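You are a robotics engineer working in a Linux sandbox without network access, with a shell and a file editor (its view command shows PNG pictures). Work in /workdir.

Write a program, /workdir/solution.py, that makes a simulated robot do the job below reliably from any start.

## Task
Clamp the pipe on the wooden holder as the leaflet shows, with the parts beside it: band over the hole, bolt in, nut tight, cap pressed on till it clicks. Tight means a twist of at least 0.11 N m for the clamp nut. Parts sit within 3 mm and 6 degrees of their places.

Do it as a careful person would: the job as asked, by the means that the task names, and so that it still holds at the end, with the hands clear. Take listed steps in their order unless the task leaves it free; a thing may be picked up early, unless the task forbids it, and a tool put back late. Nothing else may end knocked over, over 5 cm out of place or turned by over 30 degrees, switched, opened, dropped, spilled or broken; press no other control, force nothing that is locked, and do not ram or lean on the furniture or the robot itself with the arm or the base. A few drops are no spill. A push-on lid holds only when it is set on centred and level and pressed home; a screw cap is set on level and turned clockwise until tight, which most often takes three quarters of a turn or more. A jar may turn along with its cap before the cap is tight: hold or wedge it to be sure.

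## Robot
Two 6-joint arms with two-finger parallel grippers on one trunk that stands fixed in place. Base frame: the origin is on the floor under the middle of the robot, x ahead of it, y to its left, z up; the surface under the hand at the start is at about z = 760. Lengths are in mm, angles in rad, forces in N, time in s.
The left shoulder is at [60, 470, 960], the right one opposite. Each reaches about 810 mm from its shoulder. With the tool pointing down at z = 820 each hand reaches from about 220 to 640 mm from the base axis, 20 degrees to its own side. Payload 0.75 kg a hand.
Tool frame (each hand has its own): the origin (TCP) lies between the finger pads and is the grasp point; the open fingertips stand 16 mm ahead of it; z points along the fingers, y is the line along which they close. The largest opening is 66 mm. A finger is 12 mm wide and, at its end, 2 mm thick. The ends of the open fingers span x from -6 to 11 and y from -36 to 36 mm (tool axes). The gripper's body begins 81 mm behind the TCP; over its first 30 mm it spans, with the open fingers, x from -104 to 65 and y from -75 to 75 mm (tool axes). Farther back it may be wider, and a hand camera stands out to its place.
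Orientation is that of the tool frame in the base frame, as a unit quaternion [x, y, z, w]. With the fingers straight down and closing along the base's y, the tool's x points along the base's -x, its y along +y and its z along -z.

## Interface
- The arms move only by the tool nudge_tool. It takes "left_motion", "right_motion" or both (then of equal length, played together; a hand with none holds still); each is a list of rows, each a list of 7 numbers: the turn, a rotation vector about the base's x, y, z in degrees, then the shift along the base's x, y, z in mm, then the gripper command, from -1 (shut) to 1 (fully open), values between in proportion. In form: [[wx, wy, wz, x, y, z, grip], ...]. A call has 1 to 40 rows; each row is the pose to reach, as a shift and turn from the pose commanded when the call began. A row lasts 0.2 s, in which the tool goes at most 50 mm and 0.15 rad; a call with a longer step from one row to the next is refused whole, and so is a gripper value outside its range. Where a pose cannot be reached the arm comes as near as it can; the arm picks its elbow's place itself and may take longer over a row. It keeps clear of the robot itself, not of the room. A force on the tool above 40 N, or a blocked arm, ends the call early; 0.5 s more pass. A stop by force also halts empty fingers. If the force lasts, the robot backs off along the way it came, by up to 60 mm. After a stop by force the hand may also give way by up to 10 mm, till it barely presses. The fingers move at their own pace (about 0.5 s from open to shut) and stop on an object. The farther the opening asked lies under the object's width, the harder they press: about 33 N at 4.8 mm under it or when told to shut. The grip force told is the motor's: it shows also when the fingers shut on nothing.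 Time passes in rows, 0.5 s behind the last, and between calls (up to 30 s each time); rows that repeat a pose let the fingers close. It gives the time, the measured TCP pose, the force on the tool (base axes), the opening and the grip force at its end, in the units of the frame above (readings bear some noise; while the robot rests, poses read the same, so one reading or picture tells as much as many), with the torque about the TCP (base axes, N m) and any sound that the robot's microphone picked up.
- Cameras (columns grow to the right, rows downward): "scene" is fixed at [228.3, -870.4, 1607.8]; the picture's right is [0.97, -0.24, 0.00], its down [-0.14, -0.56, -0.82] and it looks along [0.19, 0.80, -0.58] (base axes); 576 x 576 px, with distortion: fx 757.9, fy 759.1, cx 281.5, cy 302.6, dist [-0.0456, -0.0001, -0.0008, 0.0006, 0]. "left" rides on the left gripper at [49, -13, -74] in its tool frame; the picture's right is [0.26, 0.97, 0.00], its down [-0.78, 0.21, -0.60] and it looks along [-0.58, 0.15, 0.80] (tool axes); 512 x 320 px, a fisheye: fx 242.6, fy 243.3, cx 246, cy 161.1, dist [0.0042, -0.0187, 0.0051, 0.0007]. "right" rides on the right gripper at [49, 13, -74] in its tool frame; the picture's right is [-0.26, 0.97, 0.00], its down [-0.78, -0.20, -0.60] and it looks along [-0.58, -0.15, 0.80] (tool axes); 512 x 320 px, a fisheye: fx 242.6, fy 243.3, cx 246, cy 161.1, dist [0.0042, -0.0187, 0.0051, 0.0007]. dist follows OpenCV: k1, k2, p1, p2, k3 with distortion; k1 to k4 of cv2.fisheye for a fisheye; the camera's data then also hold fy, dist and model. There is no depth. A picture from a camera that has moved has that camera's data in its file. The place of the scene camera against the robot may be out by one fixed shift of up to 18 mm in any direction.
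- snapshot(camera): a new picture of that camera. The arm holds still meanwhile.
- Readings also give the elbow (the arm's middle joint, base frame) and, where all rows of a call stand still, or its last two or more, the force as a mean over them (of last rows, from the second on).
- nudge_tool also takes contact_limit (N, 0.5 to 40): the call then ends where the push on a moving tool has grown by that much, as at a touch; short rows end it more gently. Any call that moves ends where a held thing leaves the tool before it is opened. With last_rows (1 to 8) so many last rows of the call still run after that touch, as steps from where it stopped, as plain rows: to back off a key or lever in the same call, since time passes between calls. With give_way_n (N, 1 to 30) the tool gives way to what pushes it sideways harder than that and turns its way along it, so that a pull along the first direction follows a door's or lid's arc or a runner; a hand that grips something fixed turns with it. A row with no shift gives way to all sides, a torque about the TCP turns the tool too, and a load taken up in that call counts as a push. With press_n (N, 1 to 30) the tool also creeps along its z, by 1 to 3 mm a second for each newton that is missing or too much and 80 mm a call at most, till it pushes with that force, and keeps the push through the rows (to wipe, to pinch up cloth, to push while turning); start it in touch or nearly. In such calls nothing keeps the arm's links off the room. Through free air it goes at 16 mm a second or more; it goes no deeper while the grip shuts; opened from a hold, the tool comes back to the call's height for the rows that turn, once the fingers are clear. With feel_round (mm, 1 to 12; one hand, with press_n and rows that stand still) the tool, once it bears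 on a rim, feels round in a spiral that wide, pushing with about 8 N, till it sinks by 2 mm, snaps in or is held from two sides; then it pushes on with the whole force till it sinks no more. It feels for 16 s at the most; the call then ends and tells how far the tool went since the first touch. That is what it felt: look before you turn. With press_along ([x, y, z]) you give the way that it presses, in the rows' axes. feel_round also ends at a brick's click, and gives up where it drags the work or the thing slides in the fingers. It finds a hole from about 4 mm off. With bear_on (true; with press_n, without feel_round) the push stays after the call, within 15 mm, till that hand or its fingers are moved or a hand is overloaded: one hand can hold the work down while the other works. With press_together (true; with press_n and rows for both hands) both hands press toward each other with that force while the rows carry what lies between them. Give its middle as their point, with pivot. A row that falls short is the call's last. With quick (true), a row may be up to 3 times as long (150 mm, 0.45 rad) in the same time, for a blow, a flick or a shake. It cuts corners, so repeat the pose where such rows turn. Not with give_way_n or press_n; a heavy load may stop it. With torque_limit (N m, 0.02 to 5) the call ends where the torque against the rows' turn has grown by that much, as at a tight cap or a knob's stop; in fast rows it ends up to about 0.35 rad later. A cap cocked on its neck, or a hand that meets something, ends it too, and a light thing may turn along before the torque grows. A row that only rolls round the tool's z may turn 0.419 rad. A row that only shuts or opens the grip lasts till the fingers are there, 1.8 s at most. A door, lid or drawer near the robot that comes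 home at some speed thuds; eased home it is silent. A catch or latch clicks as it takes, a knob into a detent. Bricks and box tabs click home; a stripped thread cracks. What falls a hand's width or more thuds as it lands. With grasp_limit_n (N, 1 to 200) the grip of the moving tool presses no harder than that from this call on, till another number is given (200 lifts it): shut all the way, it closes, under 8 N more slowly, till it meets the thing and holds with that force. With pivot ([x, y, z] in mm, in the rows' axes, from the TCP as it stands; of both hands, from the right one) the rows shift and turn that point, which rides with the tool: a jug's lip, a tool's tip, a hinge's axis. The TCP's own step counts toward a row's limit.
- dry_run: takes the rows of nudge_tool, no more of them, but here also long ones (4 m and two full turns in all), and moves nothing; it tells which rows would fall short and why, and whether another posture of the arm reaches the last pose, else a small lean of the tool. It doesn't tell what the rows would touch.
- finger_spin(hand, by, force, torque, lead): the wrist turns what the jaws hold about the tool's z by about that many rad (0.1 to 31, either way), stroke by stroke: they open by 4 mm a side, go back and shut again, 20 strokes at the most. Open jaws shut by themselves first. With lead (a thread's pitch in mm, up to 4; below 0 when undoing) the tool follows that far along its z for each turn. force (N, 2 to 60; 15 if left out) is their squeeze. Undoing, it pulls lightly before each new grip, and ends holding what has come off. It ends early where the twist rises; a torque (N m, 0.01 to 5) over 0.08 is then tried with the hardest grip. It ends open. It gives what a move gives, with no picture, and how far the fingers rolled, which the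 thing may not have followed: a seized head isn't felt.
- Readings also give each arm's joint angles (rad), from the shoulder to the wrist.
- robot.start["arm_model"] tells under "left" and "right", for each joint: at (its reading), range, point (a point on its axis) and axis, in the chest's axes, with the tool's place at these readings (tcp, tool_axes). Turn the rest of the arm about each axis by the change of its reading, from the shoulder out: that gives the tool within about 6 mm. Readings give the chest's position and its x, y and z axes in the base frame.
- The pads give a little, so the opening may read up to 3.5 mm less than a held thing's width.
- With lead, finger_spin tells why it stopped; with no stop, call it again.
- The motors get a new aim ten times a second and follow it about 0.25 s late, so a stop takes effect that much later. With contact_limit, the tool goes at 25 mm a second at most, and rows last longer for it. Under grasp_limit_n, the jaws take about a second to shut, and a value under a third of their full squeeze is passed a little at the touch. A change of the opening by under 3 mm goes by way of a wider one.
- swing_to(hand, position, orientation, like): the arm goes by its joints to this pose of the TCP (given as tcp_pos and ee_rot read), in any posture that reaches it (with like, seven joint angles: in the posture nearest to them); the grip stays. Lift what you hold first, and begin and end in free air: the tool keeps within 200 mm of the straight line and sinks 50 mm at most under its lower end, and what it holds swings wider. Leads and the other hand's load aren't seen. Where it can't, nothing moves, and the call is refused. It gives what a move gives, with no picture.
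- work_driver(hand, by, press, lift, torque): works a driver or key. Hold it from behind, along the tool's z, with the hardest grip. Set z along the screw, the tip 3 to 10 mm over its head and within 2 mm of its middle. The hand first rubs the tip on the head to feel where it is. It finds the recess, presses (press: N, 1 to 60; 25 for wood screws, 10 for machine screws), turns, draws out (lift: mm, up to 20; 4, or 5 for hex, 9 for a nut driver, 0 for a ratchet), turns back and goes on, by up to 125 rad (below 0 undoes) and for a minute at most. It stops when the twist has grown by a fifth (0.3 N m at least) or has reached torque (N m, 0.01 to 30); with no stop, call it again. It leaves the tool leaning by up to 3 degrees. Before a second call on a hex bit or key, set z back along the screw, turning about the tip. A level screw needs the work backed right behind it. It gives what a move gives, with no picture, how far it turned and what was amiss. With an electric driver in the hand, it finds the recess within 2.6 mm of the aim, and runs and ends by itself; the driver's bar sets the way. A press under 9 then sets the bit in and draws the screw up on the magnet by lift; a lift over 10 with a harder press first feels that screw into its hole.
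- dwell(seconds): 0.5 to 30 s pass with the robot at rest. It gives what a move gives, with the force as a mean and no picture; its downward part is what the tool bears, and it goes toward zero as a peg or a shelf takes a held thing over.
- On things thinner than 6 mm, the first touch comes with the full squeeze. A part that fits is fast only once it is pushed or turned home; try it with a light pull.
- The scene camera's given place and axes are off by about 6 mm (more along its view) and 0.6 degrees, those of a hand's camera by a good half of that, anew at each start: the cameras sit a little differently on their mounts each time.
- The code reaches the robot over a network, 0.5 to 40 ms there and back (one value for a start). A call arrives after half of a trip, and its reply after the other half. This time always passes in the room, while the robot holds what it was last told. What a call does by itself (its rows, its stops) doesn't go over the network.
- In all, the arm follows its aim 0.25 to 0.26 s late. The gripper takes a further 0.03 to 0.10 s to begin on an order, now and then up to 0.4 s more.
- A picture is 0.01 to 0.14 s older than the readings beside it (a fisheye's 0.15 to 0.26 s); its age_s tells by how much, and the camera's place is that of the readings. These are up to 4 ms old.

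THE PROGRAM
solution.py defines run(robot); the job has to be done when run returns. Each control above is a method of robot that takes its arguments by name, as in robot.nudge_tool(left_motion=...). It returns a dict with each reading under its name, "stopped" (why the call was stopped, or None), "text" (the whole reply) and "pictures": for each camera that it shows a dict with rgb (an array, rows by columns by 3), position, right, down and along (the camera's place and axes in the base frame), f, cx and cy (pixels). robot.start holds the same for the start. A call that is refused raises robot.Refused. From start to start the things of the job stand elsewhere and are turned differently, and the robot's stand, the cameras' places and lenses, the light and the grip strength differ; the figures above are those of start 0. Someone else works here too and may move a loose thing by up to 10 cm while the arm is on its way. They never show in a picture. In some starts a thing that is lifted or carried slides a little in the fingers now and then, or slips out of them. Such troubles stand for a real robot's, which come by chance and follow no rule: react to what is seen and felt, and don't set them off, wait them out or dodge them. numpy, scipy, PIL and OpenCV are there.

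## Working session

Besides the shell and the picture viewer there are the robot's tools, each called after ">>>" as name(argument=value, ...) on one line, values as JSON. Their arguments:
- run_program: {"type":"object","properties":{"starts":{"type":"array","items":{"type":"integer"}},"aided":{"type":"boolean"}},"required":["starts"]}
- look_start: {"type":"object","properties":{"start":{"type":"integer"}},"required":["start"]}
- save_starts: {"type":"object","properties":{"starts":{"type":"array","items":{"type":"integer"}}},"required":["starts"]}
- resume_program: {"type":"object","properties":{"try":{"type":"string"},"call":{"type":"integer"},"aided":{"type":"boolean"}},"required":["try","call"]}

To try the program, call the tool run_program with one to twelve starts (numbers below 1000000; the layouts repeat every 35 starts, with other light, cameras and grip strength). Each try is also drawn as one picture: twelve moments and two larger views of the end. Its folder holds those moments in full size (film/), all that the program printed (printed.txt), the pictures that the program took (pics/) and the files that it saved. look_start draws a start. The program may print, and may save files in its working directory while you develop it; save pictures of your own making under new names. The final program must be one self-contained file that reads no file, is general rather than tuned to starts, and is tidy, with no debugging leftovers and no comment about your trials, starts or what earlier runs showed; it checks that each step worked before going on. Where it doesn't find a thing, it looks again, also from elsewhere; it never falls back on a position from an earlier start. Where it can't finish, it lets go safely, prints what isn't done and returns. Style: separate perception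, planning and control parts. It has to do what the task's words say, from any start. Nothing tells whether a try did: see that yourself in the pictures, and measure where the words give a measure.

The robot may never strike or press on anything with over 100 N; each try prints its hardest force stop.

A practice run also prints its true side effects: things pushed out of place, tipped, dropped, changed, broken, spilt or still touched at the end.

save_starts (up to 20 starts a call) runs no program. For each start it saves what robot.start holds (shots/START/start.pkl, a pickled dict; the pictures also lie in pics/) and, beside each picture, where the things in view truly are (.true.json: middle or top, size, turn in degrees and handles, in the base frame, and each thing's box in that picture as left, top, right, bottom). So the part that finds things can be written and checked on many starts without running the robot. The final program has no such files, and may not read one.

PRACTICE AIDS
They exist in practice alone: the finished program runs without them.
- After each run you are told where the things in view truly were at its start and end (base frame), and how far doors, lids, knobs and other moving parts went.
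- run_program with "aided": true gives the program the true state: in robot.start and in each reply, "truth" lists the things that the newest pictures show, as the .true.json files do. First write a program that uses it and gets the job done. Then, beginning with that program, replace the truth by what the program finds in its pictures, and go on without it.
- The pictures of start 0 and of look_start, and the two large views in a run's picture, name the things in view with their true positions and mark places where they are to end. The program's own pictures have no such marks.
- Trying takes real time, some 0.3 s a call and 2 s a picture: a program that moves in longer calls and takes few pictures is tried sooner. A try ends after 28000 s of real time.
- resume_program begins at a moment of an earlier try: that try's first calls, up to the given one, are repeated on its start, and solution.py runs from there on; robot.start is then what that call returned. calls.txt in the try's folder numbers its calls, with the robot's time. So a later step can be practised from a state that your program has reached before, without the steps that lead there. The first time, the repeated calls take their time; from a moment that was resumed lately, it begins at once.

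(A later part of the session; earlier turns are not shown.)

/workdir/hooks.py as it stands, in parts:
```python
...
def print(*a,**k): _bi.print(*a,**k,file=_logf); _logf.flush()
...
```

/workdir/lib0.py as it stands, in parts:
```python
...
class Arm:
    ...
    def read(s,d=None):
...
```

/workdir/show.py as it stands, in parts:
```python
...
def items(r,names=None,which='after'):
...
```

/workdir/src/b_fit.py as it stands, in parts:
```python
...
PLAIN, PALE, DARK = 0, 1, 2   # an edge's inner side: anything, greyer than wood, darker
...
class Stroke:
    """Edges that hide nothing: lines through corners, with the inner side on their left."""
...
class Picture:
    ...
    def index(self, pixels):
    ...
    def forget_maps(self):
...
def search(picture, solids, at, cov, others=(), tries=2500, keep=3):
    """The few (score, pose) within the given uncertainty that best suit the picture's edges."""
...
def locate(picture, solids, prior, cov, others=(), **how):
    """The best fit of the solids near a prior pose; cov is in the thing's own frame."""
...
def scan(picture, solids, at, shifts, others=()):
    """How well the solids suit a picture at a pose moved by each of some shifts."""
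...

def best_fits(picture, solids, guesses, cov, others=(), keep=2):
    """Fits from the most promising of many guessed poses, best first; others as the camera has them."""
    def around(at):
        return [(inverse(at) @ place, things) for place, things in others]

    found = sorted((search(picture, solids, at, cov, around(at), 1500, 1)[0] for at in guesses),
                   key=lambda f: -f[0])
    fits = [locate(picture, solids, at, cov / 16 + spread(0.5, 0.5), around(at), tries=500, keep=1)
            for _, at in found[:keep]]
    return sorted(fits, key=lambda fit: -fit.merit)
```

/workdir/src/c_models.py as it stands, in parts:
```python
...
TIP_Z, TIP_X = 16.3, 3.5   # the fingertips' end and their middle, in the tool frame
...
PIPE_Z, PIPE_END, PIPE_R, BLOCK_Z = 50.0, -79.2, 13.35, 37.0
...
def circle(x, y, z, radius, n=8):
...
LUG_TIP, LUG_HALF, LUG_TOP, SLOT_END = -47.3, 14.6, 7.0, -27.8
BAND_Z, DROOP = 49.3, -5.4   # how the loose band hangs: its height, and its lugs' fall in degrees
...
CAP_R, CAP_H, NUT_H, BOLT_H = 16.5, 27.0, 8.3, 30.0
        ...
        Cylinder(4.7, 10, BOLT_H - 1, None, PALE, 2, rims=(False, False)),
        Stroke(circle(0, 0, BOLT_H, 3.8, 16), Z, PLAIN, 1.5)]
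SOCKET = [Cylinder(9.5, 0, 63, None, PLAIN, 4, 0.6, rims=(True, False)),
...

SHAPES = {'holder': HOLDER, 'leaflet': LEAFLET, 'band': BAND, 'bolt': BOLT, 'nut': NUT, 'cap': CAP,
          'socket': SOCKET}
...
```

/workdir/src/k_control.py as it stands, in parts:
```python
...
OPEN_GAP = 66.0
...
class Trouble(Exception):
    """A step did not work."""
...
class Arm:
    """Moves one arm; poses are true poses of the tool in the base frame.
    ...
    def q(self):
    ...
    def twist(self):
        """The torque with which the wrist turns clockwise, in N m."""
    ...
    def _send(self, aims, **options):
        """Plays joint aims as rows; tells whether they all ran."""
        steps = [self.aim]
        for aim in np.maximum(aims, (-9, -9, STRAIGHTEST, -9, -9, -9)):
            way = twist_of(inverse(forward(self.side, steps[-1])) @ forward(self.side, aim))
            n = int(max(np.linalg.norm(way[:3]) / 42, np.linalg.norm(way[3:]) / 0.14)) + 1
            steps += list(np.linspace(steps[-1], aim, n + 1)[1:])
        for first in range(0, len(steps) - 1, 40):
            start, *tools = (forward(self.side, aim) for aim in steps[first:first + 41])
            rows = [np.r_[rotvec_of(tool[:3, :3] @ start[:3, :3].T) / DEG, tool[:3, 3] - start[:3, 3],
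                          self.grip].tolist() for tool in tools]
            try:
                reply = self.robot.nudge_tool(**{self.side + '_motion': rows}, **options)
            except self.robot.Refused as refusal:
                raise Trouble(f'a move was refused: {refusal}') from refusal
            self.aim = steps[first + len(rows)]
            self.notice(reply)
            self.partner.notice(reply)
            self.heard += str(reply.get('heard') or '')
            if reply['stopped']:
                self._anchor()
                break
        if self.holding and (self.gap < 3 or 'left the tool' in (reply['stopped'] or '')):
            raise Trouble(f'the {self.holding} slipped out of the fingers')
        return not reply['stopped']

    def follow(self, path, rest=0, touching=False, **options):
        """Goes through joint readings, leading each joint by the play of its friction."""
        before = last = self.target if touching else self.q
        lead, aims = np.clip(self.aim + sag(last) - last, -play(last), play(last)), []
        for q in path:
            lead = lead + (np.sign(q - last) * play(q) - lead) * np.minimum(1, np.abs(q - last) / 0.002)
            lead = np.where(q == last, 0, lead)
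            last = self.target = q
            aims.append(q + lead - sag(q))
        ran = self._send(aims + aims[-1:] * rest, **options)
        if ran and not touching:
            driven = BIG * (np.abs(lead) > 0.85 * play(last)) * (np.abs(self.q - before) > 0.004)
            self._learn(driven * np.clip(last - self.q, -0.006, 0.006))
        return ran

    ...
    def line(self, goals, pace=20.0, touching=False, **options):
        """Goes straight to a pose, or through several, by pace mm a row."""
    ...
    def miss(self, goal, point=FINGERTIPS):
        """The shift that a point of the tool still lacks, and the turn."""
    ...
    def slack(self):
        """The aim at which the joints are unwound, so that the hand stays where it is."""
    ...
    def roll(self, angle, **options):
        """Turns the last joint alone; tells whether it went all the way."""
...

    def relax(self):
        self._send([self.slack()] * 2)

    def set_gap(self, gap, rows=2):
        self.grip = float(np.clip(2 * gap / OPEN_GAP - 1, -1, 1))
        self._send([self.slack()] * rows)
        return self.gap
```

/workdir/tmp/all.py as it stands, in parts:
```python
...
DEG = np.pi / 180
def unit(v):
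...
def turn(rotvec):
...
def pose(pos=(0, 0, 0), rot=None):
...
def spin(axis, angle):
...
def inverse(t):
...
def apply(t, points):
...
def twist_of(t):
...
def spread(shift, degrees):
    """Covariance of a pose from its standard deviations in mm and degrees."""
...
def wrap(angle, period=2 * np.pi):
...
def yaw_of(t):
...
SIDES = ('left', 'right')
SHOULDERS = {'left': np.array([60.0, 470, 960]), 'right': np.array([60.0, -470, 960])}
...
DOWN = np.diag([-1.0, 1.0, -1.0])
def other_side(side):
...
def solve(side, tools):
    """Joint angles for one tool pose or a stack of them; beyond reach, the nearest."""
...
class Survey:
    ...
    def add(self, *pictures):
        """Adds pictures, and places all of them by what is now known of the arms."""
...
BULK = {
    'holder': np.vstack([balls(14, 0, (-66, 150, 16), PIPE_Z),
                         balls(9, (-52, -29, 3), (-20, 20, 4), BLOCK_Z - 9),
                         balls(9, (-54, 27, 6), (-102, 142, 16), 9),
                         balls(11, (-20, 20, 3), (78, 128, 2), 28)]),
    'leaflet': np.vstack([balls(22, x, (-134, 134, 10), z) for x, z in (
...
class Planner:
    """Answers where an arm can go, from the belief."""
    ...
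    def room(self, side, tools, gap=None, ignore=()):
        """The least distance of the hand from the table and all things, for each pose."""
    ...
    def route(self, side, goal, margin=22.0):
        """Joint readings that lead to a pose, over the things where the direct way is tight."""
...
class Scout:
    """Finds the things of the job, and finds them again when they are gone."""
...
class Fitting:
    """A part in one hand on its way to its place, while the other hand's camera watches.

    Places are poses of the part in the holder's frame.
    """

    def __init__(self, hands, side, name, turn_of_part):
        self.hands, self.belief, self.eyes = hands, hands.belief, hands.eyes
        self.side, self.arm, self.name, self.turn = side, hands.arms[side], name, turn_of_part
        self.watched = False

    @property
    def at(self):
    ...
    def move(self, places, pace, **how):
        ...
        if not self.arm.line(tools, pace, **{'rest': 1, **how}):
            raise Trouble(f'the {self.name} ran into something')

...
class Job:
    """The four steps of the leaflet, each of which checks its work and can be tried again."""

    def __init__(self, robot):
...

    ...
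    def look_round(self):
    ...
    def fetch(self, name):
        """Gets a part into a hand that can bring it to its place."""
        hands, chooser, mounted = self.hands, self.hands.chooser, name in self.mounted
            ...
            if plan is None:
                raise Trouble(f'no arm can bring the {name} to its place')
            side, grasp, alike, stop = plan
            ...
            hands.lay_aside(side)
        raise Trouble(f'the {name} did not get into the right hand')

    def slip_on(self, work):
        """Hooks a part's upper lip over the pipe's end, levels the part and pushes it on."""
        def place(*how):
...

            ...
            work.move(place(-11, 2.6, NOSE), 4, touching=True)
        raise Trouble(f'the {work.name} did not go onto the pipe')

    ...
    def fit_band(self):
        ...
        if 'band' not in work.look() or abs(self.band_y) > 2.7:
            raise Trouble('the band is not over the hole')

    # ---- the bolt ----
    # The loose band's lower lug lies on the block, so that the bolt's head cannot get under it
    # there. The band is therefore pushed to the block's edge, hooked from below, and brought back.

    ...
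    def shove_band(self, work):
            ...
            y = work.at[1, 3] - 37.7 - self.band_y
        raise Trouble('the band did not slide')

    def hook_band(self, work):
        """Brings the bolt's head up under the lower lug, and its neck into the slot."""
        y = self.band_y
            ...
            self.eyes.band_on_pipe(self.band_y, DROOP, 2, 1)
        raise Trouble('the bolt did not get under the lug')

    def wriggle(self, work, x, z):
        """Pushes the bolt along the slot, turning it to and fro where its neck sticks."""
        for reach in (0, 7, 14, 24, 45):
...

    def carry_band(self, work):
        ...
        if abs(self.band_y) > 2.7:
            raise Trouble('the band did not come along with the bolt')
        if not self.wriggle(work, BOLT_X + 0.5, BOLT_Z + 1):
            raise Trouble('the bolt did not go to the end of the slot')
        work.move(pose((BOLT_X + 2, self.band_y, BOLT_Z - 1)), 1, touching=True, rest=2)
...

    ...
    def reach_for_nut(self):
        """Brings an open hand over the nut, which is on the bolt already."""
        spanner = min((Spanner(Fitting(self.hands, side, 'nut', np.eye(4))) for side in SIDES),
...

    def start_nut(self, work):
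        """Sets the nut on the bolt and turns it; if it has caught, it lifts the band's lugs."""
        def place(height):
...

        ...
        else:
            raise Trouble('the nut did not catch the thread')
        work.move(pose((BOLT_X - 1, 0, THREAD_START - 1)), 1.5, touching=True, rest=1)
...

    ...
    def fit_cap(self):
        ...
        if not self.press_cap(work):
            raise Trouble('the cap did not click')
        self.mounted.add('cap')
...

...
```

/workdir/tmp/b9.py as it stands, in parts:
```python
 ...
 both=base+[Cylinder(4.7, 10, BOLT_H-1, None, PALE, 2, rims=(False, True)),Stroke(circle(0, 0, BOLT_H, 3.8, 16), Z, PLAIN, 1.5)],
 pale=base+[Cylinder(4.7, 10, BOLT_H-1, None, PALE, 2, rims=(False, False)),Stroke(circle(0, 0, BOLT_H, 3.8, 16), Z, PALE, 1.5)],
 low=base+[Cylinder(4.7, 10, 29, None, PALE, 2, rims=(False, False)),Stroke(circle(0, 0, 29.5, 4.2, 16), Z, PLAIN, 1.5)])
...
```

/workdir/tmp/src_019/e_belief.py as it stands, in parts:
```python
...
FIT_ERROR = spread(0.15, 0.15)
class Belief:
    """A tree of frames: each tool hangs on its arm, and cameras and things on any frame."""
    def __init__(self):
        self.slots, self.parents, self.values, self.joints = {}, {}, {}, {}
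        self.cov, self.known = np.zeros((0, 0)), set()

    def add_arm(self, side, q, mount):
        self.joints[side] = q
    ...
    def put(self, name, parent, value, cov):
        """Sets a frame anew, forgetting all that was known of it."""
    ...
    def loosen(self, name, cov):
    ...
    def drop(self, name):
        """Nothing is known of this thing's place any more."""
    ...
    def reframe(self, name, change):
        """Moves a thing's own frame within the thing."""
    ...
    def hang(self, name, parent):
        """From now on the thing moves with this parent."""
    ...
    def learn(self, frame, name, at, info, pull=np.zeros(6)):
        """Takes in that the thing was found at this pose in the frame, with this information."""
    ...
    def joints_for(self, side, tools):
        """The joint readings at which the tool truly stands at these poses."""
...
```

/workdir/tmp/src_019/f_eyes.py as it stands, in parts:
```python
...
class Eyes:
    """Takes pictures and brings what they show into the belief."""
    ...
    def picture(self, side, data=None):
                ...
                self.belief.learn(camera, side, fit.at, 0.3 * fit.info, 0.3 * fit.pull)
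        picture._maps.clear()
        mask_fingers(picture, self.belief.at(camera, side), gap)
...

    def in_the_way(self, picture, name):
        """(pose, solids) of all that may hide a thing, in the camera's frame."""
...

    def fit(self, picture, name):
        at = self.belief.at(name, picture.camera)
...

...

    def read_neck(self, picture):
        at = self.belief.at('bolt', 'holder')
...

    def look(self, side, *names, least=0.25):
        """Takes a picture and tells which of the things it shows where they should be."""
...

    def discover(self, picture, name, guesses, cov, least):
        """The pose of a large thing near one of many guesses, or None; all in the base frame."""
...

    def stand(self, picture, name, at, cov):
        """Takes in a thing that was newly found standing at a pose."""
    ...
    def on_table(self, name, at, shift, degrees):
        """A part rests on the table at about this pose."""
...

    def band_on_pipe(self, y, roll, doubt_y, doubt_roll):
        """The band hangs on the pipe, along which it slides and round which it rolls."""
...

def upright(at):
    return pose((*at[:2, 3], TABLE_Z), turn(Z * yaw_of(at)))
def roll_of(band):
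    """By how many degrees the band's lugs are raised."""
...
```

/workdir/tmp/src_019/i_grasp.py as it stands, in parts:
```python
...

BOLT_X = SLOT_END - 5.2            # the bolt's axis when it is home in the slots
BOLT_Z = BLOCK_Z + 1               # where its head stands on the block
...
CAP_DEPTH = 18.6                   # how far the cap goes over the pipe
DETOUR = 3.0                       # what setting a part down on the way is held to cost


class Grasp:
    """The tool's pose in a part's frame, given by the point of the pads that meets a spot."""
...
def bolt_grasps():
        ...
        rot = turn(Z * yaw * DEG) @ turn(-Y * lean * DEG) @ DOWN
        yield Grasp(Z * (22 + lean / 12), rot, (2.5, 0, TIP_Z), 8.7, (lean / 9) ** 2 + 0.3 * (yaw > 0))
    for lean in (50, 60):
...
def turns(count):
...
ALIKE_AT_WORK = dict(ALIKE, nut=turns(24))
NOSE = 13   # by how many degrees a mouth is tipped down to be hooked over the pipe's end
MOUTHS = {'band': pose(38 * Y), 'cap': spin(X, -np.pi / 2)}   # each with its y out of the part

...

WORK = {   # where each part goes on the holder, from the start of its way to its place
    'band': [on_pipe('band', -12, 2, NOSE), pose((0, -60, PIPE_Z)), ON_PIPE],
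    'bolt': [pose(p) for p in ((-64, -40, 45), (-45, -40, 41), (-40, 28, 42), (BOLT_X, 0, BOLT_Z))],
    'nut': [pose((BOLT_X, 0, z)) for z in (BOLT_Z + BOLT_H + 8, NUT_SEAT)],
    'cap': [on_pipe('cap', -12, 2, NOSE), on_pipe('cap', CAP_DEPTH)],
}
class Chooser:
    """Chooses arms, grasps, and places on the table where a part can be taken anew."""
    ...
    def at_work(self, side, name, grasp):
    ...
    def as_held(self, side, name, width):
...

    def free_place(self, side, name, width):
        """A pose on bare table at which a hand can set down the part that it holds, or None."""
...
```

```bash
cd /workdir && python3 - <<'E'
p='/workdir/src/c_models.py';s=open(p).read()
s=s.replace("Stroke(circle(0, 0, BOLT_H, 3.8, 16), Z, PLAIN, 1.5)]","Stroke(circle(0, 0, BOLT_H, 3.8, 16), Z, PALE, 1.5)]")
s=s.replace('''SHAPES = {''','''BOLT_X, BOLT_Z = SLOT_END - 6, BLOCK_Z + 1   # where the bolt stands when it is home in the slots
NUT_SEAT = PIPE_Z + LUG_TOP
THREAD_START = BOLT_Z + BOLT_H - 1.2         # the nut's height when it has just caught the thread
CAP_DEPTH = 18.6                             # how far the cap goes over the pipe
MOUTHS = {'band': pose(38 * Y), 'cap': spin(X, -np.pi / 2)}   # each with its y out of the part


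def on_pipe(name, depth, rise=0.0, nose=0.0):
    """A part with its mouth so far over the pipe's end, raised, and tipped down."""
    return pose((0, PIPE_END + depth, PIPE_Z + rise)) @ spin(X, -nose * DEG) @ inverse(MOUTHS[name])


def depth_on_pipe(name, place):
    return (place @ MOUTHS[name])[1, 3] - PIPE_END


SHAPES = {''')
open(p,'w').write(s)

p='/workdir/src/i_grasp.py';s=open(p).read()
a=s.index("BOLT_X = SLOT_END");b=s.index("DETOUR = ")
s=s[:a]+s[b:]
s=s.replace("DETOUR = 3.0                       # what setting a part down on the way is held to cost",
"""DETOUR = 3.0       # what setting a part down on the way is held to cost
BOLT_GRIP = 24.5   # the fingertips end this far up the bolt, so that they pass over the upper lug
BOLT_PAD = np.array([2.5, 0, TIP_Z])""")
s=s.replace("Grasp(Z * (22 + lean / 12), rot, (2.5, 0, TIP_Z), 8.7,","Grasp(Z * BOLT_GRIP, rot, BOLT_PAD, 8.7,")
a=s.index("MOUTHS = {");b=s.index("WORK = {")
s=s[:a]+s[b:]
s=s.replace('''    def free_place(self''','''    def turn_at_work(self, side, name, grasp):
        """How a held part is best turned at its place; None if it sits badly in the fingers."""
        held = self.as_held(side, name, grasp.width)
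        if name == 'bolt' and not -2.2 < apply(held.at, BOLT_PAD)[2] - BOLT_GRIP < 3:
            return None
        turn_of_part = self.at_work(side, name, held)[1]
        off = twist_of(inverse(grasp.at) @ held.at)
        if turn_of_part is None and np.linalg.norm(off[:3]) < 5 and np.linalg.norm(off[3:]) < 10 * DEG:
            return self.at_work(side, name, grasp)[1]
        return turn_of_part

    def turn_as_mounted(self, name):
        """How a part that is on the holder already is turned against its place."""
        rot = WORK[name][-1][:3, :3].T @ self.belief.at(name, 'holder')[:3, :3]
        return max(ALIKE_AT_WORK[name], key=lambda alike: np.sum(alike[:3, :3] * rot))

    def free_place(self''')
open(p,'w').write(s)

p='/workdir/src/e_belief.py';s=open(p).read()
s=s.replace('''        self.cov, self.known = np.zeros((0, 0)), set()
''','''        self.cov, self.known = np.zeros((0, 0)), set()
        self.mounted = set()   # the parts that are on the holder, in place or not
''')
open(p,'w').write(s)

p='/workdir/src/f_eyes.py';s=open(p).read()
s=s.replace("picture._maps.clear()","picture.forget_maps()")
a=s.index("    def fit(self, picture, name):");b=s.index("    def read_neck")
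s=s[:a]+'''    def fit(self, picture, name, slack=0.0):
        at = self.belief.at(name, picture.camera)
        doubt = 1.5 * self.belief.doubt(name, picture.camera) + FIT_ERROR + slack
        return locate(picture, SHAPES[name], at, doubt, seen_from(at, self.in_the_way(picture, name)),
                      tries=1000, keep=2)

    def see(self, picture, name, least=0.25, slack=0.0):
        """Looks for a thing where it is believed to be; tells how surely it was there, or 0."""
        fit = self.fit(picture, name, slack)
        if fit.support < least or fit.count < 20:
            return 0.0
        self.belief.loosen(name, slack)
        self.belief.learn(picture.camera, name, fit.at, fit.info, fit.pull)
        if name == 'bolt' and self.belief.parents[name] == 'holder':
            self.read_neck(picture)
        return fit.support

    def see_held(self, pictures, name):
        """Sees how a part sits in the fingers, in which it may have slid or swung."""
        self.belief.loosen(name, spread(0.3, 1.0))
        return any([self.see(picture, name) for picture in pictures]) \\
            or any(self.see(picture, name, 0.33, spread(2.5, 8)) for picture in pictures)

'''+s[b:]
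a=s.index("    def look(self, side");b=s.index("    def discover")
s=s[:a]+s[b:]
a=s.index("    def band_on_pipe");b=s.index("def upright")
s=s[:a]+'''    # ---- parts on the holder, which can move in few ways only ----

    def band_on_pipe(self, y, roll):
        """The band hangs on the pipe, along which it slides and round which it rolls."""
        self.belief.put('band', 'holder', hanging(y, roll), spread((0.15, 1, 0.15), (0.2, 2, 0.3)))

    def bolt_in_slot(self, x):
        """The bolt stands on the block, with its neck in the band's slot."""
        self.belief.put('bolt', 'band', pose((x, 0, BOLT_Z - BAND_Z)), spread((0.6, 0.3, 0.3), 0.7))

    def nut_on_bolt(self, height, yaw):
        """The nut is on the bolt's thread, at this height and turn."""
        self.belief.put('nut', 'bolt', pose((height - BOLT_Z) * Z) @ spin(Z, yaw),
                        spread((0.3, 0.3, 0.7), (0.5, 0.5, 4)))

    def best_place(self, pictures, name, places, shifts, costs=0.0):
        """Of some places on the holder, each moved by each shift, the one that suits the pictures."""
        scores = -np.asarray(costs)
        for picture in pictures:
            holder, others = self.belief.at('holder', picture.camera), self.in_the_way(picture, name)
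            scores = scores + [scan(picture, SHAPES[name], at, shifts @ holder[:3, :3].T, seen_from(at, others))
                               for at in holder @ np.array(places)]
        place, shift = np.unravel_index(scores.argmax(), scores.shape)
        return pose(shifts[shift]) @ places[place]

    def confirm(self, pictures, name):
        return max(self.see(picture, name, 0.2) for picture in pictures)

    def find_band_on_pipe(self, pictures):
        y = np.clip(self.belief.at('band', 'holder')[1, 3], -90, 10)
        for _ in range(2):
            shifts = np.arange(-45, min(46, 34 - y))
            at = self.best_place(pictures, 'band', [hanging(y, roll) for roll in np.arange(-35, 23, 2.5)],
                                 np.outer(shifts, Y), 0.008 * np.abs(shifts))
            y, before = at[1, 3], y
            if abs(y - before) < 12:
                break
        self.band_on_pipe(y, roll_of(at))
        return self.confirm(pictures, 'band')

    def find_bolt_in_slot(self, pictures):
        y = self.belief.at('band', 'holder')[1, 3]
        places = [pose((x, y, BOLT_Z)) for x in np.arange(BOLT_X + 0.5, -48, -0.5)]
        self.bolt_in_slot(self.best_place(pictures, 'bolt', places, np.outer((-0.5, 0, 0.5), Y))[0, 3])
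        return self.confirm(pictures, 'bolt')

    def find_nut_on_bolt(self, pictures, heights=np.linspace(NUT_SEAT, THREAD_START, 6)):
        x, y, _ = self.belief.at('bolt', 'holder')[:3, 3]
        places = [pose((x, y, z)) @ spin(Z, yaw * DEG) for z in heights for yaw in range(0, 60, 10)]
        shifts = np.arange(-6, BOLT_X + 1 - x, 0.5)
        at = self.best_place(pictures, 'nut', places, np.outer(shifts, X), 0.04 * np.abs(shifts))
        self.bolt_in_slot(at[0, 3])
        self.nut_on_bolt(at[2, 3], yaw_of(at))
        return self.confirm(pictures, 'nut')

    def find_cap_on_pipe(self, pictures):
        at = self.best_place(pictures, 'cap', [on_pipe('cap', 12)], np.outer(np.arange(-8, 9, 0.5), Y))
        self.belief.put('cap', 'holder', at, spread((0.4, 0.4, 0.7), 1))
        return self.confirm(pictures, 'cap')

    def find_mounted(self, pictures, name):
        """Finds a part on the holder; tells how surely it is there."""
        return {'band': self.find_band_on_pipe, 'bolt': self.find_bolt_in_slot,
                'nut': self.find_nut_on_bolt, 'cap': self.find_cap_on_pipe}[name](pictures)


def hanging(y, roll):
    return pose((0, y, BAND_Z)) @ spin(Y, roll * DEG)


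'''+s[b:]
open(p,'w').write(s)

p='/workdir/src/b_fit.py';s=open(p).read()
a=s.index("def best_fits")
s=s[:a]+'''def seen_from(at, others):
    """The (pose, solids) of other things, carried into the frame of a thing at this pose."""
    return [(inverse(at) @ place, solids) for place, solids in others]


def best_fits(picture, solids, guesses, cov, others=(), keep=2):
    """Fits from the most promising of many guessed poses, best first; others as the camera has them."""
    found = sorted((search(picture, solids, at, cov, seen_from(at, others), 1500, 1)[0] for at in guesses),
                   key=lambda f: -f[0])
    fits = [locate(picture, solids, at, cov / 16 + spread(0.5, 0.5), seen_from(at, others), tries=500, keep=1)
            for _, at in found[:keep]]
    return sorted(fits, key=lambda fit: -fit.merit)
'''
open(p,'w').write(s)

p='/workdir/src/k_control.py';s=open(p).read()
s=s.replace('''            raise Trouble(f'the {self.holding} slipped out of the fingers')
''','''            name = self.unhand()
            self.belief.drop(name)
            raise Trouble(f'the {name} slipped out of the fingers')
''')
s=s.replace('''    def follow(self, path''','''    def unhand(self):
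        """The held part moves with the hand no longer; tells its name."""
        name, self.holding = self.holding, None
        self.belief.hang(name, 'holder')
        return name

    def follow(self, path''')
s=s.replace('''        self._send([self.slack()] * rows)
        return self.gap''','''        if not self._send([self.slack()] * rows):
            self._send([self.slack()] * rows)
        return self.gap''')
s=s.replace('''    def relax(self):
''','''    def relax(self):
''')
open(p,'w').write(s)
E
cat > src/m_handling.py <<'E'

# ======================================================================================
# Control: moving, taking and setting down
# ======================================================================================

SURE = {'band': 0.3, 'bolt': 0.37, 'nut': 0.36, 'cap': 0.34}   # the least support in plain view


class Hands:
    """Both arms with their cameras, and what they do with any part."""

    def __init__(self, robot):
        self.robot, self.belief = robot, Belief()
        self.arms = {side: Arm(robot, self.belief, side) for side in SIDES}
        for side in SIDES:
            self.arms[side].partner = self.arms[other_side(side)]
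        self.eyes = Eyes(robot, self.belief, self.arms)
        self.planner = Planner(self.belief, self.arms)
        self.chooser = Chooser(self.belief, self.planner)

    def go(self, side, goal):
        if not self.arms[side].follow(self.planner.route(side, goal), rest=2):
            raise Trouble(f'the {side} arm was stopped on its way')

    def park(self, side):
        home = pose((290, 340 if side == 'left' else -330, 1040), DOWN)
        if np.linalg.norm(self.arms[side].miss(home)[:3]) > 40:
            self.go(side, home)

    def make_way(self, side, tools):
        """Books these poses for an arm, and parks the other one if it is near them."""
        other = other_side(side)
        self.planner.booked = {side: list(self.belief.joints_for(side, tools)), other: []}
        if self.planner.room(other, self.arms[other].tool, ignore=BULK)[0] < 30:
            self.park(other)

    def view(self, side, point, distance, **way):
        """Brings a camera to where it sees a point; tells whether there is such a place."""
        if self.arms[side].gap < OPEN_GAP - 8:
            self.arms[side].set_gap(OPEN_GAP, 1)
        goal = self.planner.view(side, point, distance, **way)
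        if goal is not None:
            self.go(side, goal)
        return goal is not None

    def sight(self, side, name):
        """Takes aim at a part; tells whether it is still there."""
        picture = self.eyes.picture(side)
        if name not in self.belief.mounted:
            return self.eyes.see(picture, name, 0.8 * SURE[name])
        return self.eyes.see(picture, 'holder') + self.eyes.see(picture, name)

    def pick(self, side, name, grasp):
        """Closes a hand on a part; tells whether the part was still there."""
        arm, belief = self.arms[side], self.belief

        def goal(back=0.0):
            return pose(0.5 * back * Z) @ belief.at(name) @ grasp.at @ pose(-0.5 * back * Z)

        self.make_way(side, [goal(70), goal()])
        arm.set_gap(grasp.opening + 12, 1)
        self.go(side, goal(70))
        for back in (28, 10):
            if not self.sight(side, name):
                self.back_off(side)
                return False
            arm.line(goal(back), 12, rest=1)
        arm.set_gap(grasp.opening, 1)
        self.sight(side, name)
        arm.settle(goal(8), (1.5, 1.5, 4))
        arm.step(goal(1), (1, 1, 2), pace=3, rest=1)
        arm.settle(goal(), (1.4, 1.4, 1.0), tries=5)
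        if abs(arm.set_gap(0, 3) + 0.5 - grasp.width) > 3:
            arm.set_gap(grasp.opening)
            self.back_off(side)
            return False
        arm.holding = name
        belief.hang(name, side)
        belief.loosen(name, spread(1.0, 2.0))
        return True

    def lift(self, side):
        arm = self.arms[side]
        arm.line(pose(35 * Z) @ arm.tool, 9, rest=2)
        self.check_hold(side)

    def check_hold(self, side):
        self.eyes.see_held([self.eyes.picture(side)], self.arms[side].holding)

    def let_go(self, side, opening):
        arm = self.arms[side]
        arm.relax()
        self.belief.loosen(arm.unhand(), spread(0.8, 2.0))
        arm.set_gap(opening)

    def back_off(self, side, way=45.0):
        arm = self.arms[side]
        arm.line(pose(0.5 * way * Z) @ arm.tool @ pose(-0.5 * way * Z), 8, rest=1)

    def held_at(self, side, at):
        """The tool's pose that brings the held part to a pose."""
        return at @ self.belief.at(side, self.arms[side].holding)

    def put_down(self, side, at):
        arm, name = self.arms[side], self.arms[side].holding
        self.make_way(side, [self.held_at(side, at)])
        self.go(side, self.held_at(side, pose(25 * Z) @ at))
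        self.check_hold(side)
        arm.line(self.held_at(side, pose(7 * Z) @ at), 6, rest=1)
        arm.settle(self.held_at(side, pose(6 * Z) @ at), 3)
        for _ in range(3):
            above = self.belief.at(name)[2, 3] - at[2, 3]
            if above < 0.3:
                break
            arm.line(pose(-(above + 2) * Z) @ arm.tool, 2, touching=True, rest=1)
        self.let_go(side, arm.gap + 14)
        self.eyes.on_table(name, pose(np.r_[self.belief.at(name)[:2, 3], at[2, 3]], at[:3, :3]), 2, 3)
        self.back_off(side)

    def lay_aside(self, side):
        """Sets down what a hand holds wherever there is room."""
        name = self.arms[side].holding
        at = self.chooser.free_place(side, name, self.arms[side].gap)
        if at is None:
            raise Trouble(f'there is no place to set the {name} down')
        self.put_down(side, at)
E
cat > src/m_spanner.py <<'E'

# ======================================================================================
# Control: running the nut down with the fingers
# ======================================================================================

PITCH = 1.59
FLAT = np.pi / 3
NUT_GAP = 24.0   # the fingers clear the nut's corners, and still pass the band's tube
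TIGHT = 0.23     # N m as read: the 0.11 asked for, the wrist's own friction, and a margin


class Spanner:
    """Turns the nut stroke by stroke with the last joint alone.

    The fingertips stay just over the lug. Held by the nut, bolt and band still slide freely, so
    every stroke also brings them to their places.
    """

    def __init__(self, work, height=THREAD_START):
        self.work, self.arm, self.belief, self.height = work, work.arm, work.belief, height
        self.lean = 0
        while self.lean < 14 and solve(work.side, self.stance())[2] < 0.6:
            self.lean += 2
        self.stroke = FLAT * (5 if self.lean < 3 else 3 if self.lean < 7 else 2)

    def stance(self, over=0.0, like=DOWN):
        """The tool's pose for turning the nut, rolled like a given orientation."""
        x, y, _ = self.belief.at('bolt', 'holder')[:3, 3]
        z = NUT_SEAT + 6 + 0.4 * max(0, self.height - NUT_SEAT) + self.lean / 10 + over
        spot = apply(self.belief.at('holder'), (x, y, z))
        rot = turn(-unit(np.cross(Z, spot - SHOULDERS[self.arm.side])) * self.lean * DEG) @ DOWN
        return pose(spot, rot) @ spin(Z, yaw_of(rot.T @ like)) @ pose((2.2 - TIP_Z) * Z)

    def book(self):
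        """Keeps the other arm away from all that the hand sweeps."""
        self.work.hands.make_way(self.arm.side, self.stance(5) @ turns(8))

    @property
    def hand(self):
        return self.belief.at(self.arm.side, 'holder') @ pose((TIP_Z - 2.2) * Z, DOWN)

    def off_place(self):
        """The shift that would bring the band over the hole and the bolt to the slot's end."""
        return np.array([BOLT_X - self.hand[0, 3], -self.belief.at('band', 'holder')[1, 3], 0])

    def take_hold(self):
        """Turns the open hand back, by whole flats, and closes it on the nut."""
        arm = self.arm
        arm.settle(self.stance(like=arm.tool[:3, :3]), (2.5, 2.5, 2), tries=3)
        flats = np.round((arm.q[5] + self.stroke / 2) / FLAT - 0.3)
        if flats:
            arm.roll(-FLAT * flats)
        for lower in (0, 1.5):
            arm.settle(self.stance(-lower, arm.tool[:3, :3]), 1.4, tries=5)
            if 11 < arm.set_gap(0, 3) < 17:
                return
            arm.set_gap(NUT_GAP)
        raise Trouble('the fingers did not find the nut')

    def centre(self):
        shift = self.off_place()
        if shift[0] > -0.3 or abs(shift[1]) > 1:
            shift = self.belief.at('holder')[:3, :3] @ (shift + 1.2 * X)
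            self.arm.step(pose(shift) @ self.arm.tool, (1, 1, 2), pace=2, rest=1)

    def wrench(self):
        """Turns on by small steps; tells whether the nut stood the twist."""
        arm, gap, twists = self.arm, self.arm.gap, [0.0]
        while len(twists) < 12 and twists[-1] < TIGHT + 0.05 and arm.gap < gap + 0.7 and arm.q[5] < 3.05:
            arm.roll(1.6 * DEG)
            twists.append(arm.twist)
        return max(twists) > TIGHT

    def release(self):
        eyes = self.work.eyes
        x, yaw = self.hand[0, 3], yaw_of(self.hand)
        self.arm.set_gap(NUT_GAP)
        eyes.bolt_in_slot(min(BOLT_X, x))
        eyes.nut_on_bolt(max(NUT_SEAT, self.height), yaw)
        self.work.look()

    def tighten(self):
        """Runs the nut down till it stands the twist in two grips running, with all in place."""
        arm, firm = self.arm, 0
        for _ in range(int(16 * np.pi / self.stroke) + 6):
            self.take_hold()
            self.centre()
            before = arm.q[5]
            stiff = firm or not arm.roll(min(self.stroke, 2.7 - before), torque_limit=0.1)
            self.height -= PITCH * (arm.q[5] - before) / (2 * np.pi)
            low = self.height - NUT_SEAT
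            firm = firm + 1 if (stiff and low < 3.5 or low < -0.8) and self.wrench() else 0
            self.release()
            x, y, _ = self.off_place()
            if firm > 1 and x < 1.8 and abs(y) < 1.6 + 0.2 * firm:
                return
        raise Trouble('the nut did not get tight')
E
cat > src/n_job.py <<'E'

# ======================================================================================
# The job
# ======================================================================================

AWAY = {'band': -Y, 'bolt': -X, 'nut': Z, 'cap': -Y}   # how each part comes off the holder again
WATCH = {   # what the other hand looks at: the point, the dip, and the bearings of left and right
    'band': ((0, PIPE_END + 10, PIPE_Z), 30, (-45, 30)),
    'bolt': ((-45, -20, 45), 20, (-40, 60)),
    'nut': ((BOLT_X, 0, 62), 20, (-40, 60)),
    'cap': ((0, PIPE_END, PIPE_Z), 30, (-45, 30)),
}
HOOK_Y = -38.5   # the band's slot is beside the block here, and its far prong still rests on it


class Fitting:
    """A part in one hand on its way to its place, while the other hand's camera watches.

    Places are poses of the part in the holder's frame.
    """

    def __init__(self, hands, side, name, turn_of_part):
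        self.hands, self.belief, self.eyes = hands, hands.belief, hands.eyes
        self.side, self.arm, self.name, self.turn = side, hands.arms[side], name, turn_of_part
        self.watched = False

    @property
    def at(self):
        return self.belief.at(self.name, 'holder') @ inverse(self.turn)

    @property
    def nose(self):
        """The point of the part that goes in first, in the tool frame."""
        return (self.belief.at(self.name, self.side) @ MOUTHS.get(self.name, np.eye(4)))[:3, 3]

    def tool(self, place):
        return self.hands.held_at(self.side, self.belief.at('holder') @ place @ self.turn)

    def approach(self, place):
        self.hands.make_way(self.side, [self.tool(p) for p in (place, *WORK[self.name])])
        self.hands.go(self.side, self.tool(place))
        self.look()

    def watch(self):
        point, dip, bearings = WATCH[self.name]
        side = other_side(self.side)
        self.watched = self.hands.view(side, apply(self.belief.at('holder'), point), 175,
                                       bearing=bearings[SIDES.index(side)], dip=dip, stiffness=2)

    def move(self, places, pace, **how):
        tools = [self.tool(place) for place in np.reshape(places, (-1, 4, 4))]
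        if not self.arm.line(tools, pace, **{'rest': 1, **how}):
            raise Trouble(f'the {self.name} ran into something')

    def step(self, place, within=1.0, pace=1.5):
        if not self.arm.step(self.tool(place), within, self.nose, pace, rest=1):
            raise Trouble(f'the {self.name} ran into something')

    def settle(self, place, within):
        self.arm.settle(self.tool(place), within, self.nose)

    def look(self):
        """Takes pictures, and follows the holder, the band on it and the held part in them."""
        eyes, held = self.eyes, self.arm.holding
        pictures = [eyes.picture(side) for side in [self.side] + [other_side(self.side)] * self.watched]
        for picture in pictures:
            eyes.see(picture, 'holder')
        if 'band' in self.belief.mounted and held != 'band':
            eyes.find_band_on_pipe(pictures)
        if held:
            eyes.see_held(pictures, held)
        return pictures

    def back_out(self):
        away = AWAY[self.name]
        way = away @ (WORK[self.name][0][:3, 3] - self.at[:3, 3])
        if way > -5:
            self.arm.relax()
            self.move(pose((way + 5) * away) @ self.at, 4)

    def leave(self, opening, way=45.0):
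        """Lets go of the part, which now is on the holder, and looks at it from a little way off."""
        self.hands.let_go(self.side, opening)
        self.belief.mounted.add(self.name)
        self.hands.back_off(self.side, way)
        return self.look()


class Job:
    """The four steps of the leaflet, each of which checks its work and can be tried again."""

    def __init__(self, robot):
        self.hands = Hands(robot)
        self.belief, self.eyes, self.scout = self.hands.belief, self.hands.eyes, Scout(self.hands)
        self.steps = {'band': self.fit_band, 'bolt': self.fit_bolt, 'nut': self.fit_nut, 'cap': self.fit_cap}
        self.done, self.work, self.clicked = set(), None, False

    def place_of(self, name):
        return self.belief.at(name, 'holder')

    @property
    def band_y(self):
        return self.place_of('band')[1, 3]

    @property
    def band_roll(self):
        return roll_of(self.place_of('band'))

    def fetch(self, name):
        """Gets a part into a hand that can bring it to its place."""
        hands, chooser, mounted = self.hands, self.hands.chooser, name in self.belief.mounted
        for _ in range(2 if mounted else 8):
            if not mounted:
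                self.scout.locate(name)
            plan = chooser.plan(name, direct=mounted)
            if plan is None:
                raise Trouble(f'no arm can bring the {name} to its place')
            side, grasp, alike, stop = plan
            self.belief.reframe(name, alike)
            if not hands.pick(side, name, grasp):
                continue
            if not mounted:
                hands.lift(side)
            if stop is not None:
                hands.put_down(side, stop)
                continue
            turn_of_part = chooser.turn_as_mounted(name) if mounted else chooser.turn_at_work(side, name, grasp)
            if turn_of_part is not None:
                self.work = Fitting(hands, side, name, turn_of_part)
                return self.work
            hands.lay_aside(side)
        raise Trouble(f'the {name} did not get into the right hand')

    def slip_on(self, work):
        """Hooks a part's upper lip over the pipe's end, levels the part and pushes it on."""
        def place(*how):
            return on_pipe(work.name, *how)

        work.approach(place(-18, 5, NOSE))
        work.watch()
        for _ in range(4):
            work.look()
            work.move(place(-9, 5, NOSE), 4)
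            work.look()
            work.settle(place(-7, 5, NOSE), (1, 2.5, 1.5))
            work.move([place(2.5, 5, NOSE), place(4.5, -3, NOSE), place(9, -2, 4), place(16, -0.5)],
                      2, touching=True)
            work.look()
            if depth_on_pipe(work.name, work.at) > 9:
                return
            work.move(place(-12, 5, NOSE), 4, touching=True)
        raise Trouble(f'the {work.name} did not go onto the pipe')

    # ---- the band ----

    def fit_band(self):
        work = self.fetch('band')
        if 'band' in self.belief.mounted:
            work.watch()
        else:
            self.slip_on(work)
            self.belief.mounted.add('band')
        work.move(pose((0, max(self.band_y, -55), PIPE_Z - 0.5)) @ spin(Y, 2 * DEG), 5, touching=True)
        y = 0.0
        for _ in range(5):
            work.look()
            if abs(self.band_y) < 1.3:
                break
            y -= 0.8 * self.band_y * (self.band_y > -20)
            work.move(pose((0, y, PIPE_Z - 0.5)), 5, touching=True, rest=2)
        work.leave(45)
        if abs(self.band_y) > 2.7 or self.band_roll < DROOP - 6:
            raise Trouble('the band is not over the hole')

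    # ---- the bolt ----
    # The loose band's lower lug lies on the block, so that the bolt's head cannot get under it
    # there. The band is therefore pushed to the block's edge, hooked from below, and brought back.

    def fit_bolt(self):
        work = self.fetch('bolt')
        if 'bolt' in self.belief.mounted:
            work.watch()
            work.move(pose(3 * Z) @ work.at, 1.5)
            work.look()
        else:
            work.approach(pose((-43, self.band_y + 28, 82)))
            work.watch()
            self.shove_band(work)
            self.hook_band(work)
        self.carry_band(work)
        self.seat_bolt(work)

    def watch_band(self, work):
        work.look()
        if self.band_roll < DROOP - 10:
            raise Trouble('the band has fallen off the block')

    def shove_band(self, work):
        work.move([pose((-41, self.band_y + 28, z)) for z in (70, 45)], 6)
        work.look()
        work.settle(pose((-41, self.band_y + 28, 43)), (2, 4, 1.5))
        if self.band_y > -25:
            work.move(pose((-41, -13, 43)), 4, rest=2)
            self.watch_band(work)
        for _ in range(6):
            if self.band_y < HOOK_Y + 1.7:
                return
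            y = min(work.at[1, 3], self.band_y + 20.4) + HOOK_Y + 0.3 - self.band_y
            work.step(pose((-41, y, 43)), (2, 1, 2))
            self.watch_band(work)
        raise Trouble('the band did not slide')

    def hook_band(self, work):
        """Brings the bolt's head up under the lower lug, and its neck into the slot."""
        def place(x, z=None):
            grip = apply(self.belief.at(work.side, 'bolt'), BOLT_PAD)[2]
            return pose((x, np.clip(self.band_y, HOOK_Y - 3, HOOK_Y), z or 42 - grip / 2))

        y = self.band_y
        work.move([pose(p) for p in ((-43, y + 27, 43), (-66, y + 27, 44))], 6)
        for _ in range(3):
            work.move([pose((-66, HOOK_Y - 2, 44)), pose(-2 * Y) @ place(-65), pose(-Y) @ place(-61)], 5)
            self.watch_band(work)
            work.settle(place(-60), (2, 1, 1))
            work.step(place(-50))
            self.watch_band(work)
            work.step(pose((-49, self.band_y, 40.5)), (1, 1, 2))
            self.watch_band(work)
            if self.band_roll > DROOP + 3 and self.wriggle(work, -41.5, 40.5, 2.5):
                return
            work.move([pose((x, HOOK_Y + 1.5, 42)) for x in (work.at[0, 3], -66)], 3)
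            self.watch_band(work)
        raise Trouble('the bolt did not get under the lug')

    def wriggle(self, work, x, z, short):
        """Pushes the bolt along the slot, turning it to and fro where its neck sticks."""
        for reach in (0, 7, 14, 24, 45):
            y = self.band_y
            if reach:
                push = min(x, work.at[0, 3] + 3)
                work.move([pose((push, y, z)) @ spin(Z, k * reach * DEG) for k in (0, 1, -1, 0)], 5)
            work.step(pose((x, y, z)))
            self.watch_band(work)
            if work.at[0, 3] > x - short:
                return True
        return False

    def carry_band(self, work):
        for _ in range(5):
            x, y = min(work.at[0, 3], BOLT_X - 3), work.at[1, 3] - self.band_y
            if abs(self.band_y) > 10:
                work.move([pose((x, work.at[1, 3], 41.5)), pose((x, y - 1, 41.5))], 3)
            else:
                work.settle(pose((x, y, BOLT_Z + 1.3)), (2, 1, 0.9))
            self.watch_band(work)
            if abs(self.band_y) < 1.3 and abs(work.at[2, 3] - BOLT_Z - 1.3) < 1.2:
                return
        if abs(self.band_y) > 2.7:
            raise Trouble('the band did not come along with the bolt')

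    def seat_bolt(self, work):
        if not self.wriggle(work, BOLT_X + 1.5, BOLT_Z + 1.3, 3.5):
            raise Trouble('the bolt did not go to the end of the slot')
        work.step(pose((BOLT_X + 1, work.at[1, 3] - self.band_y, BOLT_Z - 0.5)), (1, 1, 1.5), 1)
        from_above = work.leave(24, 32)[:1]
        if self.eyes.find_bolt_in_slot(from_above) < ON_HOLDER['bolt'] - 0.04 or self.band_roll < DROOP / 2:
            raise Trouble('the bolt is not in the slot')
        if self.place_of('bolt')[0, 3] < BOLT_X - 6 or abs(self.band_y) > 5:
            raise Trouble('the bolt is not home')

    # ---- the nut ----

    def fit_nut(self):
        spanner = self.reach_for_nut() if 'nut' in self.belief.mounted else self.start_nut(self.fetch('nut'))
        spanner.tighten()
        self.hands.back_off(spanner.arm.side, 32)
        self.eyes.find_nut_on_bolt(spanner.work.look()[:1], [NUT_SEAT])
        if abs(self.band_y) > 2.7 or self.place_of('nut')[0, 3] < BOLT_X - 2.7:
            raise Trouble('the tight nut is not in its place')

    def reach_for_nut(self):
        """Brings an open hand over the nut, which is on the bolt already."""
        height = min(self.place_of('nut')[2, 3], NUT_SEAT + 3)
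        spanner = min((Spanner(Fitting(self.hands, side, 'nut', np.eye(4)), height) for side in SIDES),
                      key=lambda spanner: spanner.lean)
        self.work = work = spanner.work
        spanner.book()
        work.arm.set_gap(NUT_GAP, 1)
        self.hands.go(work.side, spanner.stance(30))
        work.watch()
        self.eyes.find_nut_on_bolt(work.look()[:1])
        flats = turn(Z * wrap(yaw_of(self.belief.at('nut')), FLAT)) @ DOWN
        work.arm.line(spanner.stance(16, flats), 4)
        work.arm.settle(spanner.stance(15, flats), (1.2, 1.2, 3))
        work.arm.step(spanner.stance(1, flats), (1, 1, 2), pace=3)
        return spanner

    def start_nut(self, work):
        """Sets the nut on the bolt and turns it; if it has caught, it lifts the band's lugs."""
        def place(height, beside=0.0):
            x, y, _ = self.place_of('bolt')[:3, 3]
            return pose((x + beside, y, BOLT_Z + BOLT_H + height))

        spanner = Spanner(work)
        work.approach(place(25))
        spanner.book()
        work.watch()
        for beside in (0, 0, -2.5, 2, -5):
            work.move(place(11, beside), 4)
            work.look()
            work.settle(place(6, beside), (1.5, 1.5, 1.5))
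            work.look()
            work.settle(place(5, beside), (0.8, 0.8, 2.5))
            work.step(place(-4, beside), (0.7, 0.7, 3))
            work.arm.roll(FLAT)
            work.turn = spin(Z, yaw_of(self.place_of('nut')))
            work.step(pose(7 * Z) @ work.at, (1, 1, 2))
            work.look()
            if self.band_roll > 5:
                break
            work.move([place(14), place(14) @ spin(Z, FLAT)], 6)
            work.turn = spin(Z, yaw_of(self.place_of('nut')))
        else:
            raise Trouble('the nut did not catch the thread')
        work.step(pose((BOLT_X, work.at[1, 3] - self.band_y, THREAD_START - 0.5)))
        work.arm.unhand()
        self.belief.mounted.add('nut')
        spanner.release()
        return spanner

    # ---- the cap ----

    def fit_cap(self):
        work = self.fetch('cap')
        work.arm.heard = ''
        if 'cap' in self.belief.mounted:
            work.watch()
        else:
            self.slip_on(work)
        work.move(on_pipe('cap', CAP_DEPTH + 2, -0.3), 2, touching=True, rest=2)
        self.press_cap(work)
        if not self.eyes.find_cap_on_pipe(work.leave(50, 60)) or not self.cap_is_home():
            raise Trouble('the cap is not home')

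    def press_cap(self, work):
        along = self.belief.at('holder')[:3, 1]
        for push in range(6, 39, 4):
            if 'snap' in work.arm.heard or 'click' in work.arm.heard:
                self.clicked = True
                return
            if push > 34 or not work.arm.push(push * along, self.belief.at('cap')[:3, 3]):
                break
        raise Trouble('the cap did not click')

    def cap_is_home(self):
        return self.clicked and depth_on_pipe('cap', self.place_of('cap')) > CAP_DEPTH - 3

    # ---- the whole ----

    def free_hands(self):
        """Sets down or lets go of what the hands hold, and brings them out of the way."""
        hands, work = self.hands, self.work
        for side, arm in hands.arms.items():
            if arm.holding and arm.holding not in self.belief.mounted:
                if work and work.name == arm.holding:
                    work.back_out()
                hands.lay_aside(side)
            elif arm.holding:
                hands.let_go(side, arm.gap + 14)
            elif arm.gap < NUT_GAP - 2:
                arm.set_gap(NUT_GAP)
            if hands.planner.room(side, arm.tool)[0] < 12:
                hands.back_off(side)
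        hands.planner.booked = {side: [] for side in SIDES}
        for side in SIDES:
            hands.park(side)

    def take_stock(self, name):
        """After a step went wrong: sees what is on the holder, and which steps still stand."""
        belief = self.belief
        doubtful = {name} if name in belief.mounted or name not in belief.known else set()
        if self.work and name == 'nut' and name not in belief.mounted:
            doubtful.add('bolt')
        self.work = None
        for part, there in self.scout.review(belief.mounted | doubtful).items():
            if there:
                belief.mounted.add(part)
            elif part in doubtful:
                belief.mounted.discard(part)
                belief.drop(part)
        self.done &= belief.mounted
        if 'band' in self.done and self.band_roll < DROOP - 10:
            self.done.discard('band')
        if 'cap' in belief.mounted and self.cap_is_home():
            self.done.add('cap')

    def missing(self):
        return [name for name in self.steps if name not in self.done]

    def run(self):
        failed = None
        for _ in range(12):
            name = self.missing()[0]
            try:
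                if failed:
                    self.free_hands()
                if self.hands.chooser.bare is None:
                    self.scout.look_round()
                elif failed:
                    self.take_stock(failed)
                for name in self.missing():
                    self.steps[name]()
                    self.done.add(name)
                    self.work = None
                break
            except Trouble as trouble:
                print(f'Setback: {trouble}.')
                failed = name
        self.finish()

    def finish(self):
        for _ in range(3):
            try:
                self.free_hands()
                break
            except Trouble as trouble:
                print(f'Setback: {trouble}.')
        print('Not done: ' + ', '.join(self.missing()) + '.' if self.missing() else 'The pipe is clamped.')


def run(robot):
    Job(robot).run()
E
```

```text
(no output)
```

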